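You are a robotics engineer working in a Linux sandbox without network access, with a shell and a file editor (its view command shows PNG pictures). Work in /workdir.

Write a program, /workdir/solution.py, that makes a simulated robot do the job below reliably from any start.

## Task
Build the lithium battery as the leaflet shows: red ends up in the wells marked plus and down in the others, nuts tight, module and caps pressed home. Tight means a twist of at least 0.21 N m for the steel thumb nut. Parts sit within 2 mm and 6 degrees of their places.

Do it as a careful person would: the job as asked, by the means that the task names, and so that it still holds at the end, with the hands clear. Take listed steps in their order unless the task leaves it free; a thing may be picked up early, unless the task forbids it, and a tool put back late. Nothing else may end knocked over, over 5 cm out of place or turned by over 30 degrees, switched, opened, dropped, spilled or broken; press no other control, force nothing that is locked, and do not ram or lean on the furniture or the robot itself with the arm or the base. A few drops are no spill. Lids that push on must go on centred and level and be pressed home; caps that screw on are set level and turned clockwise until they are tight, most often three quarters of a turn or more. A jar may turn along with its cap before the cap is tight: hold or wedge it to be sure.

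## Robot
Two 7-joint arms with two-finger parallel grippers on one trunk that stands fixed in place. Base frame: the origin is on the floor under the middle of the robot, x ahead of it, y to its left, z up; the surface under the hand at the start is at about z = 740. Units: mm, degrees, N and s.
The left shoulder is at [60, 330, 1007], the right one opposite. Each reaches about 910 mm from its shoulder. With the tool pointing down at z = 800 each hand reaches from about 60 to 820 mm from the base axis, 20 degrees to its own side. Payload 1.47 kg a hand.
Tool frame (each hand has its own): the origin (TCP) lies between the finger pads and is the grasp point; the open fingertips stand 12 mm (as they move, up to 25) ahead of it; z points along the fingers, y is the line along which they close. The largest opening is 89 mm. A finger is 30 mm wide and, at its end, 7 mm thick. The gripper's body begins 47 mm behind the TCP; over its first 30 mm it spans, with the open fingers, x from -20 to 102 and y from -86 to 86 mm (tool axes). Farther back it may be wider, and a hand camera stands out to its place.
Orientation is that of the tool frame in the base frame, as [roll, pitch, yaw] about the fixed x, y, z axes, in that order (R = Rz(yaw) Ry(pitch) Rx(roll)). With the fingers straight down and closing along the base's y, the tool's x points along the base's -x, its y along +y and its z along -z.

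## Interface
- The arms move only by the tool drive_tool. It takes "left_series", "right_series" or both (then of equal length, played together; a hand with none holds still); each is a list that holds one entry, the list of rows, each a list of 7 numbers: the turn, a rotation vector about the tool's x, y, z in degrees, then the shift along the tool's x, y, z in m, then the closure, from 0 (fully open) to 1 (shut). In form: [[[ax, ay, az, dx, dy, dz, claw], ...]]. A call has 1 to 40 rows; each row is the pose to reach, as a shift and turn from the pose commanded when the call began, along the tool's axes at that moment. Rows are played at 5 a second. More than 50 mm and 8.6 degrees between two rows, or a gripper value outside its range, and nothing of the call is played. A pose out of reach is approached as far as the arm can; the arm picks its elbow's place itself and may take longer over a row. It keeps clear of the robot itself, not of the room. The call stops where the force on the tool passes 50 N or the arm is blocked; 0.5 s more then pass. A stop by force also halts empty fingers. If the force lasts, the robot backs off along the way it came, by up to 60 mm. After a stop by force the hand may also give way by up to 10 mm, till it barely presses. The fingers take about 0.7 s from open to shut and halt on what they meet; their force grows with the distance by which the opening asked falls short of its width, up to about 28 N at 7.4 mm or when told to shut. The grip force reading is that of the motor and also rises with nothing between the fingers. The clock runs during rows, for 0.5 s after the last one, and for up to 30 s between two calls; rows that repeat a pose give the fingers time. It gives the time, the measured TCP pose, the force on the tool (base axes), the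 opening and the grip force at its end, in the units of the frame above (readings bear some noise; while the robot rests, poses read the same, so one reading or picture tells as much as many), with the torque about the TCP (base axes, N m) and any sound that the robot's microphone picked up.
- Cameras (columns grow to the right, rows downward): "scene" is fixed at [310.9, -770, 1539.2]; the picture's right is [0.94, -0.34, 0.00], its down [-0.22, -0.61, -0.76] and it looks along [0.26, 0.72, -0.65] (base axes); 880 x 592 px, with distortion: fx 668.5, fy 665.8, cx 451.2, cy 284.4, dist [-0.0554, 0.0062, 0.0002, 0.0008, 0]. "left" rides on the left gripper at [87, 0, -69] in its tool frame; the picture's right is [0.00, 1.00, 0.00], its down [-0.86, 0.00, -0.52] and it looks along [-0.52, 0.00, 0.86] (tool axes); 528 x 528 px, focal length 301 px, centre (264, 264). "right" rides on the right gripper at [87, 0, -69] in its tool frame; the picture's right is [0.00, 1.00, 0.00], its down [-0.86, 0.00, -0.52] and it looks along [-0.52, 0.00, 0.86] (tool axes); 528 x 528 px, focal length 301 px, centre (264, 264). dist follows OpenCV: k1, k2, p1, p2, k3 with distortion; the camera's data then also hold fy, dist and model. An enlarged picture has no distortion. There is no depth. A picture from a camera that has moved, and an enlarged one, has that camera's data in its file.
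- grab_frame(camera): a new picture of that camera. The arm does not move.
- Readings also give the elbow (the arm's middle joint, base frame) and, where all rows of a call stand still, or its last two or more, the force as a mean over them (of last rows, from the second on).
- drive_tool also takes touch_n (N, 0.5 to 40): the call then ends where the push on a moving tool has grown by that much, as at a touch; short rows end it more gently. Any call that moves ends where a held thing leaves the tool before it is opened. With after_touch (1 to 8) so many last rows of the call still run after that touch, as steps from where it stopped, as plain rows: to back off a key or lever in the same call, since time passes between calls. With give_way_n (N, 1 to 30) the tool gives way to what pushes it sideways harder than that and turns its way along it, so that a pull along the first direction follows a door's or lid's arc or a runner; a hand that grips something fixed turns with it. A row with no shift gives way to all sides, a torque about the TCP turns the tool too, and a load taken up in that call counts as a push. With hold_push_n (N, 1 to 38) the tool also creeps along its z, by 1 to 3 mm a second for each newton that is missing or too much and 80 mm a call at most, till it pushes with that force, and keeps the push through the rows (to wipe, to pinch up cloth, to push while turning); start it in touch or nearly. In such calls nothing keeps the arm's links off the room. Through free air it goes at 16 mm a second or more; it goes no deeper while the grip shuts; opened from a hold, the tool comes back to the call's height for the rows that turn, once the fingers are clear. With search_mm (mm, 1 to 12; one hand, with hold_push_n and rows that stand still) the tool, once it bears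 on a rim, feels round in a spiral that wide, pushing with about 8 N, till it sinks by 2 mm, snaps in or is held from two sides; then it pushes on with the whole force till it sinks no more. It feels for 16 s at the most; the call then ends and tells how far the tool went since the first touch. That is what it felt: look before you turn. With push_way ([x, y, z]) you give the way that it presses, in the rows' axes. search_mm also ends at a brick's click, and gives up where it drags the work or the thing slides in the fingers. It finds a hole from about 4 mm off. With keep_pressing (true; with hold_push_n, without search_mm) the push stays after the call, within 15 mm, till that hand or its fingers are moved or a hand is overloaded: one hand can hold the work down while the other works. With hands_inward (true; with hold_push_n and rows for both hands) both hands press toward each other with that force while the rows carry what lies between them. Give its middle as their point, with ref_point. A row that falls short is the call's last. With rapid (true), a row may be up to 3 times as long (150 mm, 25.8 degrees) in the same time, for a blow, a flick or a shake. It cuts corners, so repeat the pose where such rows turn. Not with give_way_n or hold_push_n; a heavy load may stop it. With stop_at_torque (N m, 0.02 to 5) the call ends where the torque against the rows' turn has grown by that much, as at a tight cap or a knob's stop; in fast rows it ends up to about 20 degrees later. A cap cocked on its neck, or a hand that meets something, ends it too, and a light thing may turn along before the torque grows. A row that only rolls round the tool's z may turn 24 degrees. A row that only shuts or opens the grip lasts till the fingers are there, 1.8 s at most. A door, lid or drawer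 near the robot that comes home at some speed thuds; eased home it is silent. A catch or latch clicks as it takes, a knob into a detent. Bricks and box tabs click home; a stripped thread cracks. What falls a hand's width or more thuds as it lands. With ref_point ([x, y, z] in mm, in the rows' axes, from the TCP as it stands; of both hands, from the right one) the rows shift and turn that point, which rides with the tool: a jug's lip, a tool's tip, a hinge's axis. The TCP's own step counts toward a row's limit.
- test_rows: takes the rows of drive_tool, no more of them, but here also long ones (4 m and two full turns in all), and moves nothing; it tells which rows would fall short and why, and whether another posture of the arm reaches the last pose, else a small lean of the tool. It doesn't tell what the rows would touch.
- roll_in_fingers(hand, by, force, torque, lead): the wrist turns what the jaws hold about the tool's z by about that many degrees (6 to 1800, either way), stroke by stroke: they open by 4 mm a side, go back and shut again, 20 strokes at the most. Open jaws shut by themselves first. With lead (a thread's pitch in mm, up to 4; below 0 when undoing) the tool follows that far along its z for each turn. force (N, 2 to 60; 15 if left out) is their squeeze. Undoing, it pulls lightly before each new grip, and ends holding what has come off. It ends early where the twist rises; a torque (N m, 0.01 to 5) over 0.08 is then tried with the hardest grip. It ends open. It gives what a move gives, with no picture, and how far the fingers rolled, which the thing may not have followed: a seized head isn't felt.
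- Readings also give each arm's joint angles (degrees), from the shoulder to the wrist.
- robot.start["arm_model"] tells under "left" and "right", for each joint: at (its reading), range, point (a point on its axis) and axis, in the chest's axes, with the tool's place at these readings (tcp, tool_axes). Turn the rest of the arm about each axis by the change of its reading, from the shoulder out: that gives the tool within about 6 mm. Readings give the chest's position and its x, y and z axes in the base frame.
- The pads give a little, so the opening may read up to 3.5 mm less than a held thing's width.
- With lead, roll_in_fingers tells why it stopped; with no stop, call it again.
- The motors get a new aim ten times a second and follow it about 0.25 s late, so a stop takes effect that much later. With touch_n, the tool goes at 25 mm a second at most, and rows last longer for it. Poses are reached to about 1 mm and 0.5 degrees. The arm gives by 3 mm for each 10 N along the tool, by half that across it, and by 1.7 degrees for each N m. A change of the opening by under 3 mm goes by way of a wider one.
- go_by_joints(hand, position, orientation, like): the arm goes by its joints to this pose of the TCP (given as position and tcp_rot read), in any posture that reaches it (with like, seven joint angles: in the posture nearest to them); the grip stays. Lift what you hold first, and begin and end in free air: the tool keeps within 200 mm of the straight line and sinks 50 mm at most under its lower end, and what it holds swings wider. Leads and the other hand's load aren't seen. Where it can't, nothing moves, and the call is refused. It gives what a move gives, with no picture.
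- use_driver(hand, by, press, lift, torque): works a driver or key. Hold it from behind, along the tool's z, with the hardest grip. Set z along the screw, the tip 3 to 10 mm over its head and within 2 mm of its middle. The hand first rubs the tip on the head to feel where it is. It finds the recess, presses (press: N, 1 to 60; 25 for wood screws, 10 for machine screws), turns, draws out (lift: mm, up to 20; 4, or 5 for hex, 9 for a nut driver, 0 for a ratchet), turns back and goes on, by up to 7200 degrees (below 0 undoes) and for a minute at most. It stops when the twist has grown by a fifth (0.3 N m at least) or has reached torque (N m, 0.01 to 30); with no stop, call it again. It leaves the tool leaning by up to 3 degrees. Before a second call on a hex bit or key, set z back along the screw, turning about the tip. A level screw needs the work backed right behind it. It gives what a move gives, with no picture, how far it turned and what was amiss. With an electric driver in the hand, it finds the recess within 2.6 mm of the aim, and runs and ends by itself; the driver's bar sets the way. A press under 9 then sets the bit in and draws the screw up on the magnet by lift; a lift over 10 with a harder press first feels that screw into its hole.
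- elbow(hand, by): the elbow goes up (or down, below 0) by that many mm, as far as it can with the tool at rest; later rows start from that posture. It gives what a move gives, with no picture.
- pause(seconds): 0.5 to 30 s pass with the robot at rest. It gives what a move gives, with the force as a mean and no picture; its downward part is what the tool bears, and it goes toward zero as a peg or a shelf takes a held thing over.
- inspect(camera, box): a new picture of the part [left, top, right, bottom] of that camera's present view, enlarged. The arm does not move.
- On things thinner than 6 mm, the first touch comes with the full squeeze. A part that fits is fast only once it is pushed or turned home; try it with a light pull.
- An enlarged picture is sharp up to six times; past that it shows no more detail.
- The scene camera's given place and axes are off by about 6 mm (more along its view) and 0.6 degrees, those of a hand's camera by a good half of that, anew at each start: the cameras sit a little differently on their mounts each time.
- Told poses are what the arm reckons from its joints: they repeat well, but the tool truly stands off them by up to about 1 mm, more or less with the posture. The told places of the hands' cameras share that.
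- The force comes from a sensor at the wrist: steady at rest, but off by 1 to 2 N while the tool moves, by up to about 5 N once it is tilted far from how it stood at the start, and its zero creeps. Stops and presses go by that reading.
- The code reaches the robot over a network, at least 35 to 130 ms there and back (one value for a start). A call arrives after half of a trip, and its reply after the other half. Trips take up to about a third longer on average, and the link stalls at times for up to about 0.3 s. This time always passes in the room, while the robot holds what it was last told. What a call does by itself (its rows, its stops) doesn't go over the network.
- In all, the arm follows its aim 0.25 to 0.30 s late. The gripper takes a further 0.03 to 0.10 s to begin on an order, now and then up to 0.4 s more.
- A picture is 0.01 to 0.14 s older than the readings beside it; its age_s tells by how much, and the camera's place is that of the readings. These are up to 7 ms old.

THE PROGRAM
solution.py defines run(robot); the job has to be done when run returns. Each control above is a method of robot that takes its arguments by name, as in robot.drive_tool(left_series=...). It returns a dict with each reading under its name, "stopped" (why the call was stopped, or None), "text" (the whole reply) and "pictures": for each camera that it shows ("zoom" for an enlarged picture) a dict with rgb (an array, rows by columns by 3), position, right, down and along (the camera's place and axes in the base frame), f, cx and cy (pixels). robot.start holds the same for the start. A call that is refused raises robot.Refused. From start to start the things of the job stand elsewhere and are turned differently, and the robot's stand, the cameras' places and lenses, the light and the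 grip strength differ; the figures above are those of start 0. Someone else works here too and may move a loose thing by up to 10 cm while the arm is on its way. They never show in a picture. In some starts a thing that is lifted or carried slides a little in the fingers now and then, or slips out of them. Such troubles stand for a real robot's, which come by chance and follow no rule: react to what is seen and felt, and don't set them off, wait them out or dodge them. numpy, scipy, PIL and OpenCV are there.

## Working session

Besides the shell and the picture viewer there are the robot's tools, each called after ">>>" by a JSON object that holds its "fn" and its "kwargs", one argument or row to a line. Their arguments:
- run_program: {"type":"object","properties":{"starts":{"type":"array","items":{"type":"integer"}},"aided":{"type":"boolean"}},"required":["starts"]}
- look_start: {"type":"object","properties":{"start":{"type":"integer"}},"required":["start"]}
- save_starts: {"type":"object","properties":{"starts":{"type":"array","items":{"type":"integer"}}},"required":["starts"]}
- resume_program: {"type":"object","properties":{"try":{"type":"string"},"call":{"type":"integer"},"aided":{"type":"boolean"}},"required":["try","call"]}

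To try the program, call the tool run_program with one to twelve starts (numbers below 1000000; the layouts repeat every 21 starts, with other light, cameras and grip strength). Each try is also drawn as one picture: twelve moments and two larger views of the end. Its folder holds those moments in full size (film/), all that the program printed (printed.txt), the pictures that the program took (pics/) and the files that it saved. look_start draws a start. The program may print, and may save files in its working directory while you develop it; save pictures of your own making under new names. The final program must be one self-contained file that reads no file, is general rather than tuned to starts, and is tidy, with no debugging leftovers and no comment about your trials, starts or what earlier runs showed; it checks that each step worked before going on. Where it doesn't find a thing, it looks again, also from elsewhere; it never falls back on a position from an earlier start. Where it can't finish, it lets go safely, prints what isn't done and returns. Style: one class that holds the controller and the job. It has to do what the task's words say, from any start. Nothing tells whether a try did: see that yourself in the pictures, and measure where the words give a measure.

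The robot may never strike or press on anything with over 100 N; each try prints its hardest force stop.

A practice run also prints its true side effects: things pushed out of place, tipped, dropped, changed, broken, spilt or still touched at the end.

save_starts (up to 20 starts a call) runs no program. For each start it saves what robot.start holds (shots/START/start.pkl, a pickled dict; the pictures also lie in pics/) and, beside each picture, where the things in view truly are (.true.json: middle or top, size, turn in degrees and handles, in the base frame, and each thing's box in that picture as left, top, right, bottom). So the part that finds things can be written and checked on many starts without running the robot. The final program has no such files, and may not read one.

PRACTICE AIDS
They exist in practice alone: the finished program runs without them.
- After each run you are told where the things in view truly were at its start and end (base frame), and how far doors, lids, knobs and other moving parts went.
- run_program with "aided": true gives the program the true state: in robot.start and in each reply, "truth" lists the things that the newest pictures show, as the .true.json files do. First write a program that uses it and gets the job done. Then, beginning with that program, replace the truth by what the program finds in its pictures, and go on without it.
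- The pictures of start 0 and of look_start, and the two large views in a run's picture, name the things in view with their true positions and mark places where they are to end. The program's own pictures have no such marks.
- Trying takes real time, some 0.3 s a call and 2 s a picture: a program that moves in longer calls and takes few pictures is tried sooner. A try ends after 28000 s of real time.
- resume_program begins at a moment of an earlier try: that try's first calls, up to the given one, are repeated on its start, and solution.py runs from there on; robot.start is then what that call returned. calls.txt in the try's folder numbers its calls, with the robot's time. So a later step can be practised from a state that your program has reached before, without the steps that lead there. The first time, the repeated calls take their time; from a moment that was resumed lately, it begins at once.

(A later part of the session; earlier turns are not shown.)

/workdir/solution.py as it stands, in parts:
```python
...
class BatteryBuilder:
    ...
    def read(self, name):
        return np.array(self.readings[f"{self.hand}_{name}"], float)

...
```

```bash
cd /workdir && cat src/g_job.py; cat dev/trace.py; ls runs/019_start16 runs/020_start16 | head -40
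```

```text
    # ------------------------------------------------------------ handling

    @staticmethod
    def backed_off(tool, distance):
        """The tool pose raised by a distance along the planes of its pads."""
        upward = Z - tool[2, 1] * tool[:3, 1]
        return shifted(distance * upward / upward[2]) @ tool

    def come_down(self, tool, overshoot=0):
        """Comes down to a tool pose, by touch where anything is near; returns how far short of it the hand ends."""
        points, load = self.outside(), self.load and self.load.thing
        guard = np.clip(10 - clearance(self.relief_without(load), tool[None], points, 10)[0], 15, 110)
        above = raised(self.backed_off(tool, min(guard, 30)), max(guard - 30, 0))
        self.move(above)
        return self.feel(self.backed_off(tool, min(guard, 30)), self.backed_off(tool, -overshoot)) - overshoot

    def draw_back(self):
        """Raises the hand and its load to the height at which it travels."""
        tool = self.tool()
        height = max(CRUISE - placed(tool, self.outside())[:, 2].min(), 45)
        self.move(self.backed_off(tool, 30), raised(self.backed_off(tool, 30), height - 30))

    def take(self, move):
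        """Grips a part as planned, after a last look at it, and lifts it."""
        thing = move.thing
        self.use(move.hand)
        self.open_to(move.way.opening)
        thing.pose = move.start
        self.travel(raised(thing.pose @ move.grip, self.lift(thing.kind, thing.pose)))
        views = [self.look(), self.look_at(thing)]
        for other in list(self.things):
            if other.kind in PINCHES and self.follow(other, views, least=0.45 if other is thing else 0.25) is False:
                raise Trouble(f"the {other.kind} is not where it was")
        tool = thing.pose @ move.grip
        self.failures.append(tool)
        if self.come_down(tool) > 2.5:
            raise Trouble(f"the fingers met something on their way to the {thing.kind}")
        self.open_to(0)
        if abs(self.read("finger_gap") - move.way.width + 1) > 3.5:
            raise Trouble(f"the fingers did not close on the {thing.kind}")
        slack = (inverse(self.tool()) @ tool)[:3, 3] * (1, 0, 1)
        self.load = Record(thing=thing, way=move.way, pose=shifted(slack) @ inverse(move.grip), origin=thing.pose)
        self.draw_back()
        self.failures.pop()

    def check_load(self, views):
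        """Sees how the part sits in the fingers."""
        thing, tool = self.load.thing, self.tool()
        if self.follow(thing, views, 3, GRIPPED, tool, 0.7) is False:
            self.follow(thing, views, 10, SLID, tool, max(thing.quality + 0.1, 0.45))
        self.load.pose = inverse(tool) @ thing.pose

    def release(self):
        """Lets go of the load and draws back; returns the part."""
        thing, opening, self.load = self.load.thing, self.load.way.opening, None
        thing.examined = False
        self.open_to(opening)
        self.draw_back()
        return thing

    def put_down(self, pose):
        self.travel(raised(pose @ inverse(self.load.pose), self.lift(self.load.thing.kind, pose)))
        self.check_load([self.look_at(self.load.thing)])
        self.come_down(pose @ inverse(self.load.pose), 2)
        self.release()

    def recover(self, trouble):
        """Puts back whatever is held, clears the hand and looks everything over again."""
        print(f"Trouble: {trouble}")
        for step in (self.get_clear, self.get_clear, self.survey):
            try:
                step()
            except Trouble as further:
                print(f"Trouble: {further}")

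    def get_clear(self):
        if self.opening[self.hand] == 0 and not self.load:
            self.open_to(min(self.read("finger_gap") + 12, WIDEST))
        if placed(self.tool(), self.outside())[:, 2].min() < CRUISE - 5:
            self.draw_back()
        if self.load:
            self.put_down(self.load.origin)

    def choose(self, kind, goal):
        """The next move that brings a part of this kind toward the goal; small parts are examined first."""
        while True:
            things = self.of_kind(kind)
            if not things:
                raise Trouble(f"no {kind} is in sight")
            move = self.plan(things, goal, [self.handicap(thing, goal) for thing in things])
            standing = kind == "cell" and abs(move.thing.pose[2, 2]) > 0.95
            if standing or kind in ("lid", "divider") or getattr(move.thing, "examined", False):
                return move
            self.examine(move.thing)

    def handicap(self, thing, goal):
        """Cells that stand the right way up go first, and of those the ones that the growing battery would hem in."""
        if thing.kind != "cell":
            return 0
        wrong = thing.pose[2, 2] > -0.9 if goal[2, 2] < 0 else thing.pose[2, 2] < -0.9
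        apart = abs(placed(inverse(self.holder.pose), thing.pose[:3, 3])[:2]) > (170, 200)
        return 20 * wrong + 3 * apart.any() - 40 * (length((thing.pose - goal)[:2, 3]) < 20)

    def make_room(self):
        """Moves small parts away from beside the holder while the hand can still get at them."""
        lid = dict(SEATS)["lid"]
        built = Record(pose=self.holder.pose, shape=joined(SHAPES["holder"], SHAPES["lid"], lid))
        relief = relief_of([built, *self.of_kind("tray"), *self.of_kind("leaflet")])
        for thing in [thing for thing in self.things if thing.kind in ("nut", "module", *TERMINALS)]:
            if length((thing.pose - built.pose)[:3, 3]) > 260 or self.efforts(thing.kind, thing.pose, relief)[0].min() < 4:
                continue
            thing = thing if getattr(thing, "examined", False) else self.examine(thing)
            try:
                move = self.plan([thing], built.pose @ dict(SEATS)[thing.kind], ahead=[built])
            except Trouble:
                continue
            self.take(move)
            self.put_down(move.end)

    # ------------------------------------------------------------ the job

    def line_up(self, seat):
        """Looks at the holder and at the load, and returns the tool pose that seats the one on the other."""
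        views = [self.look(), self.look_at(self.load.thing)]
        self.check_load(views)
        self.find_holder(views)
        return self.holder.pose @ seat @ inverse(self.load.pose)

    def carry(self, seat):
        """Carries the load over its seat, wherever the holder stands by then."""
        kind = self.load.thing.kind
        tool = self.holder.pose @ seat @ inverse(self.load.pose)
        for _ in range(3):
            self.travel(raised(tool, self.lift(kind, self.holder.pose @ seat)))
            expected, tool = tool, self.line_up(seat)
            if length((tool - expected)[:3, 3]) < 12:
                return tool
        raise Trouble("the holder does not stay in its place")

    def lower_onto(self, seat, above, within, step=4.5):
        """Lowers the load by touch till it is within a height of its seat, trying a little aside if it is not."""
        tool = self.carry(seat)
        for nudge in NUDGES:
            self.move(raised(tool, above))
            tool = shifted(nudge) @ self.line_up(seat)
            end = raised(tool, -2)
            if (self.feel(raised(tool, above - 2), end, step=step) < within + 2
                    or self.feel(end, force=8, step=1.5) < within + 2):
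                return
        raise Trouble(f"the {self.load.thing.kind} does not go into its place")

    def confirm(self, thing, seat):
        """Checks by sight that a part sits in its place, and makes it a part of the holder."""
        thing.pose = self.holder.pose @ seat
        views = [self.look(), self.look_at(thing)]
        self.find_holder(views)
        thing.pose = goal = self.holder.pose @ seat
        there = self.follow(thing, views, 4, (3, 3, 0.3, 2, 2, 2))
        if not there or length((thing.pose - goal)[:3, 3]) > 2.5 or angle_between(thing.pose[:3, 2], goal[:3, 2]) > 5:
            self.follow(thing, views, 12, LOOSE)
            raise Trouble(f"the {thing.kind} does not sit in its place")
        self.attach(thing, seat)

    def attach(self, thing, seat):
        self.forget(thing)
        self.to_come[thing.kind] -= 1
        self.holder.shape = self.shapes["holder"] = joined(self.holder.shape, thing.shape, seat)

    def fit_cell(self, seat):
        self.lower_onto(seat, 32, 4)
        self.confirm(self.release(), seat)

    def fit_divider(self, seat):
        """Sets one corner into its slot first, and slides it against the slot's end so that the other corner clears."""
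        self.move(raised(self.carry(seat), 50))
        tool, along = self.line_up(seat), self.holder.pose[:3, 1]
        along = along * np.sign(along @ tool[:3, 2] + 1e-3)
        corner = self.holder.pose[:3, 3] + 100 * along + 9 * Z
        dipped = about(tool, 3 * np.cross(Z, along), corner)
        if self.feel(*[shifted(height * Z - 3 * along) @ dipped for height in (42, 24)]) > 3:
            raise Trouble("the divider's corner does not go into its slot")
        self.move(shifted(24 * Z + along) @ dipped, shifted(21 * Z + 0.5 * along) @ tool, step=2, dwell=2)
        if self.feel(raised(tool, -1), force=7) > 9:
            raise Trouble("the divider does not go into its slots")
        self.confirm(self.release(), seat)

    def fit_lid(self, seat):
        self.lower_onto(seat, 26, 2.5)
        self.confirm(self.release(), seat)

    def fit_module(self, seat):
        self.lower_onto(seat, 20, 12, step=2)
        self.snap_home(seat, 22, search_mm=3)

    def fit_cap(self, seat):
        self.lower_onto(seat, 25, 4, step=3)
        self.snap_home(seat, 15)

    def snap_home(self, seat, force, **options):
        """Presses the load till it snaps; if no snap is heard, the shut fingertips press it once more."""
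        if not self.snaps:
            self.press(force, **options)
        thing = self.release()
        if not self.snaps:
            self.follow(thing, [self.look_at(thing)], 6, LOOSE)
            goal = self.holder.pose @ seat
            if length((thing.pose - goal)[:2, 3]) > 3:
                raise Trouble(f"the {thing.kind} has missed its place")
            top = goal[:3, 3] + thing.shape.hull[:, 2].max() * Z
            tool = tool_at(top + fingertip(0) * Z, self.bearing(top))
            self.open_to(0)
            self.travel(raised(tool, 40))
            self.move(raised(tool, 14))
            self.feel(raised(tool, -2), step=2)
            self.press(30)
            short = self.tool()[2, 3] - tool[2, 3]
            self.draw_back()
            self.open_to(50)
            if not self.snaps and short > 1.5:
                raise Trouble(f"the {thing.kind} does not snap home")
        self.confirm(thing, seat)

    def bring(self, kind, seat):
        """Brings one part into its place, by way of stops if need be."""
        for _ in range(8):
            goal = raised(self.holder.pose @ seat, 6 * (kind == "divider"))
            move = self.choose(kind, goal)
            self.take(move)
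            if move.final:
                self.snaps = 0
                return getattr(self, "fit_" + kind.split()[-1])(seat @ inverse(goal) @ move.end)
            self.put_down(move.end)
        raise Trouble(f"the {kind} was set down too often")

    # ------------------------------------------------------------ nuts

    def round_nut(self, centre):
        """The tool pose round a nut, wound back for a clockwise stroke."""
        return tool_at(centre + 22.8 * Z, self.bearing(centre) + STROKE / 2)

    def roll(self, angle, gap, pace=23.9, **options):
        """Sets the fingers, and then rolls the tool about its z; clockwise it follows the thread."""
        angles = np.linspace(0, angle, int(abs(angle) / pace) + 2)
        return self.drive(np.outer(angles, [0, 0, 1, 0, 0, PITCH / 360 * (angle > 0)]), gap, **options)

    def stroke(self, angle, gap=23, **options):
        """Turns the nut between the fingers, opens them and winds back; returns whether the turn was stopped."""
        before = self.read("joint angles")[6]
        stopped = self.roll(angle, gap, **options)["stopped"]
        self.roll(-abs(self.read("joint angles")[6] - before), NUT_OPENING)
        return stopped

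    def fit_nut(self, seat):
        """Sets a nut on its stud and turns it till the thread holds it against a light pull."""
        goal = self.holder.pose @ seat
        winding = turn_of(self.round_nut(goal[:3, 3]) @ self.load.pose @ inverse(goal))[2]
        self.lower_onto(raised(seat, THREAD_LENGTH) @ turned(Z, winding), 14, 5, step=2)
        self.press(5, search_mm=3)
        nut, middle, self.load = self.load.thing, self.load.pose[:3, 3], None
        self.stroke(STROKE, 0, pace=8, hold_push_n=2, ref_point=middle.tolist())
        for _ in range(3):
            tool = self.round_nut(nut.pose[:3, 3])
            self.move(tool)
            self.stroke(STROKE, hold_push_n=2)
            self.move(tool)
            self.open_to(0)
            held = self.move(raised(tool, 3), step=0.5, dwell=2, touch_n=3)["stopped"]
            if not held:
                self.feel(raised(tool, -1), step=1)
            self.open_to(NUT_OPENING)
            if held:
                self.draw_back()
                return self.attach(nut, seat)
        raise Trouble("the nut does not take the thread")

    def gauge_nut(self, seat):
        """Looks at a nut on its stud from two sides; returns its middle and how far it is above the lid."""
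        centre, views = (self.holder.pose @ seat)[:3, 3], []
        if np.isnan(postures(self.arms[self.hand], raised(self.round_nut(centre), 50))[0]):
            self.use(OTHER[self.hand])
        self.open_to(NUT_OPENING)
        for turn in (180, 0):
            self.travel(raised(self.round_nut(centre), 50) @ turned(Z, turn))
            views += [self.look(), self.look(centre, 50)]
        self.find_holder(views)
        if length((self.holder.pose @ seat)[:3, 3] - centre) > 15:
            return self.gauge_nut(seat)
        lid, nut = (Record(kind=kind, shape=SHAPES[kind], pose=self.holder.pose @ pose)
                    for kind, pose in (("lid", dict(SEATS)["lid"]), ("nut", raised(seat, 3))))
        if not (self.follow(lid, views, 3, (1, 1, 1, 1, 0.3, 1)) and self.follow(nut, views, 6, (1, 1, 6, 1, 1, 0.1))):
            raise Trouble("the nut cannot be seen on its stud")
        return nut.pose[:3, 3], (inverse(lid.pose) @ nut.pose)[2, 3] + LID_SEAT - seat[2, 3]

    def run_down(self, seat):
        """Turns a nut till it is just above the lid: one nut alone would lever the lid's other end up."""
        for _ in range(5):
            centre, gap = self.gauge_nut(seat)
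            if gap < 0.9:
                return
            self.come_down(self.round_nut(centre))
            angle = (gap - 0.5) / PITCH * 360
            for share in np.diff(np.r_[0:angle:STROKE, angle]):
                self.stroke(share)
            self.draw_back()
        raise Trouble("the nut does not run down")

    def tighten(self, seat):
        """Turns a nut till it bears, and then by small steps till the wrist feels the twist that makes it tight."""
        self.come_down(self.round_nut(self.gauge_nut(seat)[0]))
        for _ in range(5):
            if self.stroke(STROKE, pace=8, stop_at_torque=0.1):
                break
        loose = self.read("moment")[2]
        for _ in range(40):
            self.drive([[0, 0, 0, 0, 0, 0]] + [[0, 0, 3, 0, 0, 0]] * 3, 0, stop_at_torque=0.5)
            twist = self.read("moment")[2] - loose
            if twist > TIGHT:
                break
        self.open_to(NUT_OPENING)
        self.draw_back()
        if twist <= TIGHT:
            raise Trouble("the nut does not get tight")

    def persist(self, step, *arguments):
        for _ in range(5):
            try:
                return step(*arguments)
            except Trouble as trouble:
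                self.recover(trouble)
        raise Trouble("a step failed again and again")

    def steps(self):
        """The job in the leaflet's order: what each step achieves, its method and its arguments."""
        first, second = (seat for kind, seat in SEATS if kind == "nut")
        steps = []
        for kind, seat in SEATS:
            steps += [("room beside the holder", self.make_room)] * (kind == "cell")
            steps += [(f"{kind} in its place", self.bring, kind, seat)]
            steps += [("nut run down", self.run_down, seat)] * (kind == "nut")
            steps += [("nut tight", self.tighten, each) for each in (second, first, second) if seat is second]
        return steps

    def build(self):
        try:
            self.find_station()
            self.survey()
            for name, *step in self.steps()[len(self.done):]:
                self.persist(*step)
                self.done.append(name)
            self.rest()
        except Trouble as trouble:
            print(f"Not finished: {trouble}")


def run(robot):
    BatteryBuilder(robot).build()


# ======================= DEV TRACE (not part of the final program) =======================
import pickle as _pk, time as _tm, traceback as _tb, base64 as _b64, zlib as _zl, sys as _sys
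np.set_printoptions(suppress=True, precision=2, linewidth=200)
_LOG = open('trace.txt', 'w', buffering=1)
_STATE = None
def _log(*a): print(*a, file=_LOG)
def _rig(F): return f"{F[:3,3].round(1)} {turn_of(F).round(1)}"
def _txt(r): return ' | '.join(l for l in r['text'].split('\n') if l.strip() and not l.startswith(('left_', 'right_', 'chest', 'time_s', 'truth', 'left joints', 'right joints', 'stopped', 'zoom', 'picture')))[:260]
def _pack(b):
    d = {k: v for k, v in vars(b).items() if k not in ('robot', 'readings', 'shapes', '_fits')}
    names = {id(v): k for k, v in SHAPES.items()}
    class P(_pk.Pickler):
        def persistent_id(s, o):
            if id(o) in names: return names[id(o)]
            for k, ways in PINCHES.items() if isinstance(o, Record) else ():
                for i, w in enumerate(ways):
                    if w is o: return (k, i)
    import io; f = io.BytesIO(); P(f).dump(d); return _zl.compress(f.getvalue())
def _unpack(data):
    import io
    class U(_pk.Unpickler):
        def persistent_load(s, k): return SHAPES[k] if isinstance(k, str) else PINCHES[k[0]][k[1]]
    return U(io.BytesIO(_zl.decompress(data))).load()
_Plain = BatteryBuilder
class BatteryBuilder(_Plain):
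    def __init__(self, robot):
        self._fits = open('fits.pkl', 'wb')
        if _STATE:
            vars(self).update(_unpack(_b64.b64decode(_STATE))); self.robot, self.readings = robot, dict(robot.start)
            self.shapes = dict(SHAPES, holder=self.holder.shape); self._resumed = True; self._np = 0
        else:
            self._n = 0; self._np = 0; self._resumed = False; super().__init__(robot)
    def call(self, control, aim=None, may_stop=False, **a):
        self._n += 1
        try: r = super().call(control, aim, may_stop, **a)
        except Trouble as t:
            _log(f"  #{self._n} {control} TROUBLE {t} :: {_txt(self.readings)}"); raise
        if control == 'inspect':
            self._np += 1; self._pic = r['pictures']['zoom']
        elif control != 'pause' or _txt(r):
            o = {k: v for k, v in a.items() if not k.endswith('series') and k not in ('hand', 'position', 'orientation', 'like', 'push_way', 'ref_point')}
            n = len(a.get(self.hand + '_series', [[]])[0])
            _log(f"  #{self._n} t{r['time_s']:.0f} {self.hand[0]} {control[:5]}{n or ''} {self.tool()[:3,3].round(1)} g{self.read('finger_gap'):.1f} F{self.read('ft_force')} Mz{self.read('moment')[2]:.2f} {o or ''} {'STOP' * bool(r['stopped'])} {_txt(r)}")
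        return r
    def look(self, *a):
        v = super().look(*a); v.n = self._n
        cv2.imwrite(f'v{self._n}.jpg', self._pic['rgb'][:, :, ::-1], [cv2.IMWRITE_JPEG_QUALITY, 96])
        _pk.dump(('view', self._n, {k: x for k, x in self._pic.items() if k != 'rgb'}, self.hand, self.tool(), float(self.read('finger_gap'))), self._fits)
        self._fits.flush(); return v
    def follow(self, thing, views, *a, **k):
        before = thing.pose; r = super().follow(thing, views, *a, **k)
        _pk.dump(('follow', [v.n for v in views], thing.kind, before, thing.pose, dict(self.mount)), self._fits)
        if r is False or thing.kind == 'holder' or (self.load and thing is self.load.thing) or length((thing.pose - before)[:3, 3]) > 3 or thing is getattr(self, '_target', None) or not any(t is thing for t in self.things):
            _log(f"    follow {thing.kind} {r} q{thing.quality:.2f} n{thing.seen} d{(thing.pose - before)[:3, 3].round(1)} r{turn_of(thing.pose @ inverse(before)).round(1)} at {thing.pose[:3,3].round(1)} v{[v.n for v in views][:3]}")
        return r
    def search(self, kind, views, *a):
        t0 = _tm.process_time(); r = super().search(kind, views, *a)
        _log(f"    search {kind} v{[v.n for v in views][:3]} {_tm.process_time() - t0:.1f}s:", '; '.join(f"{_rig(t.pose)} q{t.quality:.2f} n{t.seen}" for t in r)); return r
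    def plan(self, things, *a, **k):
        t0 = _tm.process_time(); m = super().plan(things, *a, **k); A, B = m.start @ m.grip, m.end @ m.grip; self._target = m.thing
        _log(f"PLAN {things[0].kind} {m.hand} final={m.final} cost{m.cost:.1f} {m.start[:3,3].round()}->{m.end[:3,3].round()} lean {angle_between(A[:3,2],-Z):.0f}/{angle_between(B[:3,2],-Z):.0f} w{m.way.width} grip{inverse(m.grip)[:3,3].round(1)} {_tm.process_time() - t0:.1f}s"); return m
    def save(self, what):
        open(f'state{self._n}.pkl', 'wb').write(_pack(self)); _log(f"== {what} call {self._n} t{self.readings['time_s']:.0f} done {len(self.done)}")
    def persist(self, step, *a):
        if step.__name__ != 'make_room': self.save(f"{step.__name__} {a[0] if a and isinstance(a[0], str) else ''}")
        return super().persist(step, *a)
    def gauge_nut(self, seat):
        r = super().gauge_nut(seat); _log(f"GAUGE {r[0]} gap {r[1]:.2f}"); return r
    def recover(self, trouble):
        _log(f"!! RECOVER {trouble}"); self.save('recover'); return super().recover(trouble)
    def find_station(self):
        if not self._resumed: super().find_station(); _log('mounts', *[_rig(m) for m in self.mount.values()], 'holder', _rig(self.holder.pose), 'bias', self.bias, [e.pose[:3, 3] for e in self.eye.values()])
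    def survey(self):
        if self._resumed: self._resumed = False; return
        super().survey(); _log('survey', {k: len(self.of_kind(k)) - n for k, n in self.to_come.items() if len(self.of_kind(k)) != n})
    def build(self):
        try: super().build()
        except BaseException: _tb.print_exc(file=_LOG); print('CRASH', _tb.format_exc()[-300:])
        self.save('end')
runs/019_start16:
calls.txt
film
film.png
fits.pkl
pics
printed.txt
solution.py
trace.txt

runs/020_start16:
calls.txt
film
film.png
fits.pkl
pics
printed.txt
solution.py
trace.txt
```

```bash
cd /workdir && wc -l runs/019_start16/trace.txt runs/020_start16/trace.txt; tail -3 runs/020_start16/trace.txt | cut -c1-200; python3 -c "
import ast;ast.parse(open('solution.py').read());print('ok')"; timeout 500 python3 dev/fake.py 2>&1 | tail -5 | cut -c1-200
```

```text
   72 runs/019_start16/trace.txt
   80 runs/020_start16/trace.txt
  152 total
  #130 t88 l pause [520.4 -59.8 999.9] g88.8 F[ 0.1  0.  -0.3] Mz0.00 {'seconds': 1.0}  
MOVE ([0, 0, 90], 2) [ 0.3  0.3 -0.6] cam[-0.9  1.8  0.3] [ 0.3  0.3 -0.6] cam[-0.9  1.6  0.8] [ 0.4  0.2 -0.2] cam[-0.9  1.8  0.1] [ 0.4  0.2 -0.1] cam[-0.9  1.8  0.2] [ 0.07  0.14 -0.03]
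  #132 t90 l go_by [ 339.5  363.  1169.8] g88.8 F[ 0.1  0.  -0.2] Mz0.00   
ok
['divider in its place', 'lid in its place', 'nut in its place', 'nut run down', 'nut in its place', 'nut run down', 'nut tight', 'nut tight', 'nut tight', 'module in its place', 'black cap in its pla
```

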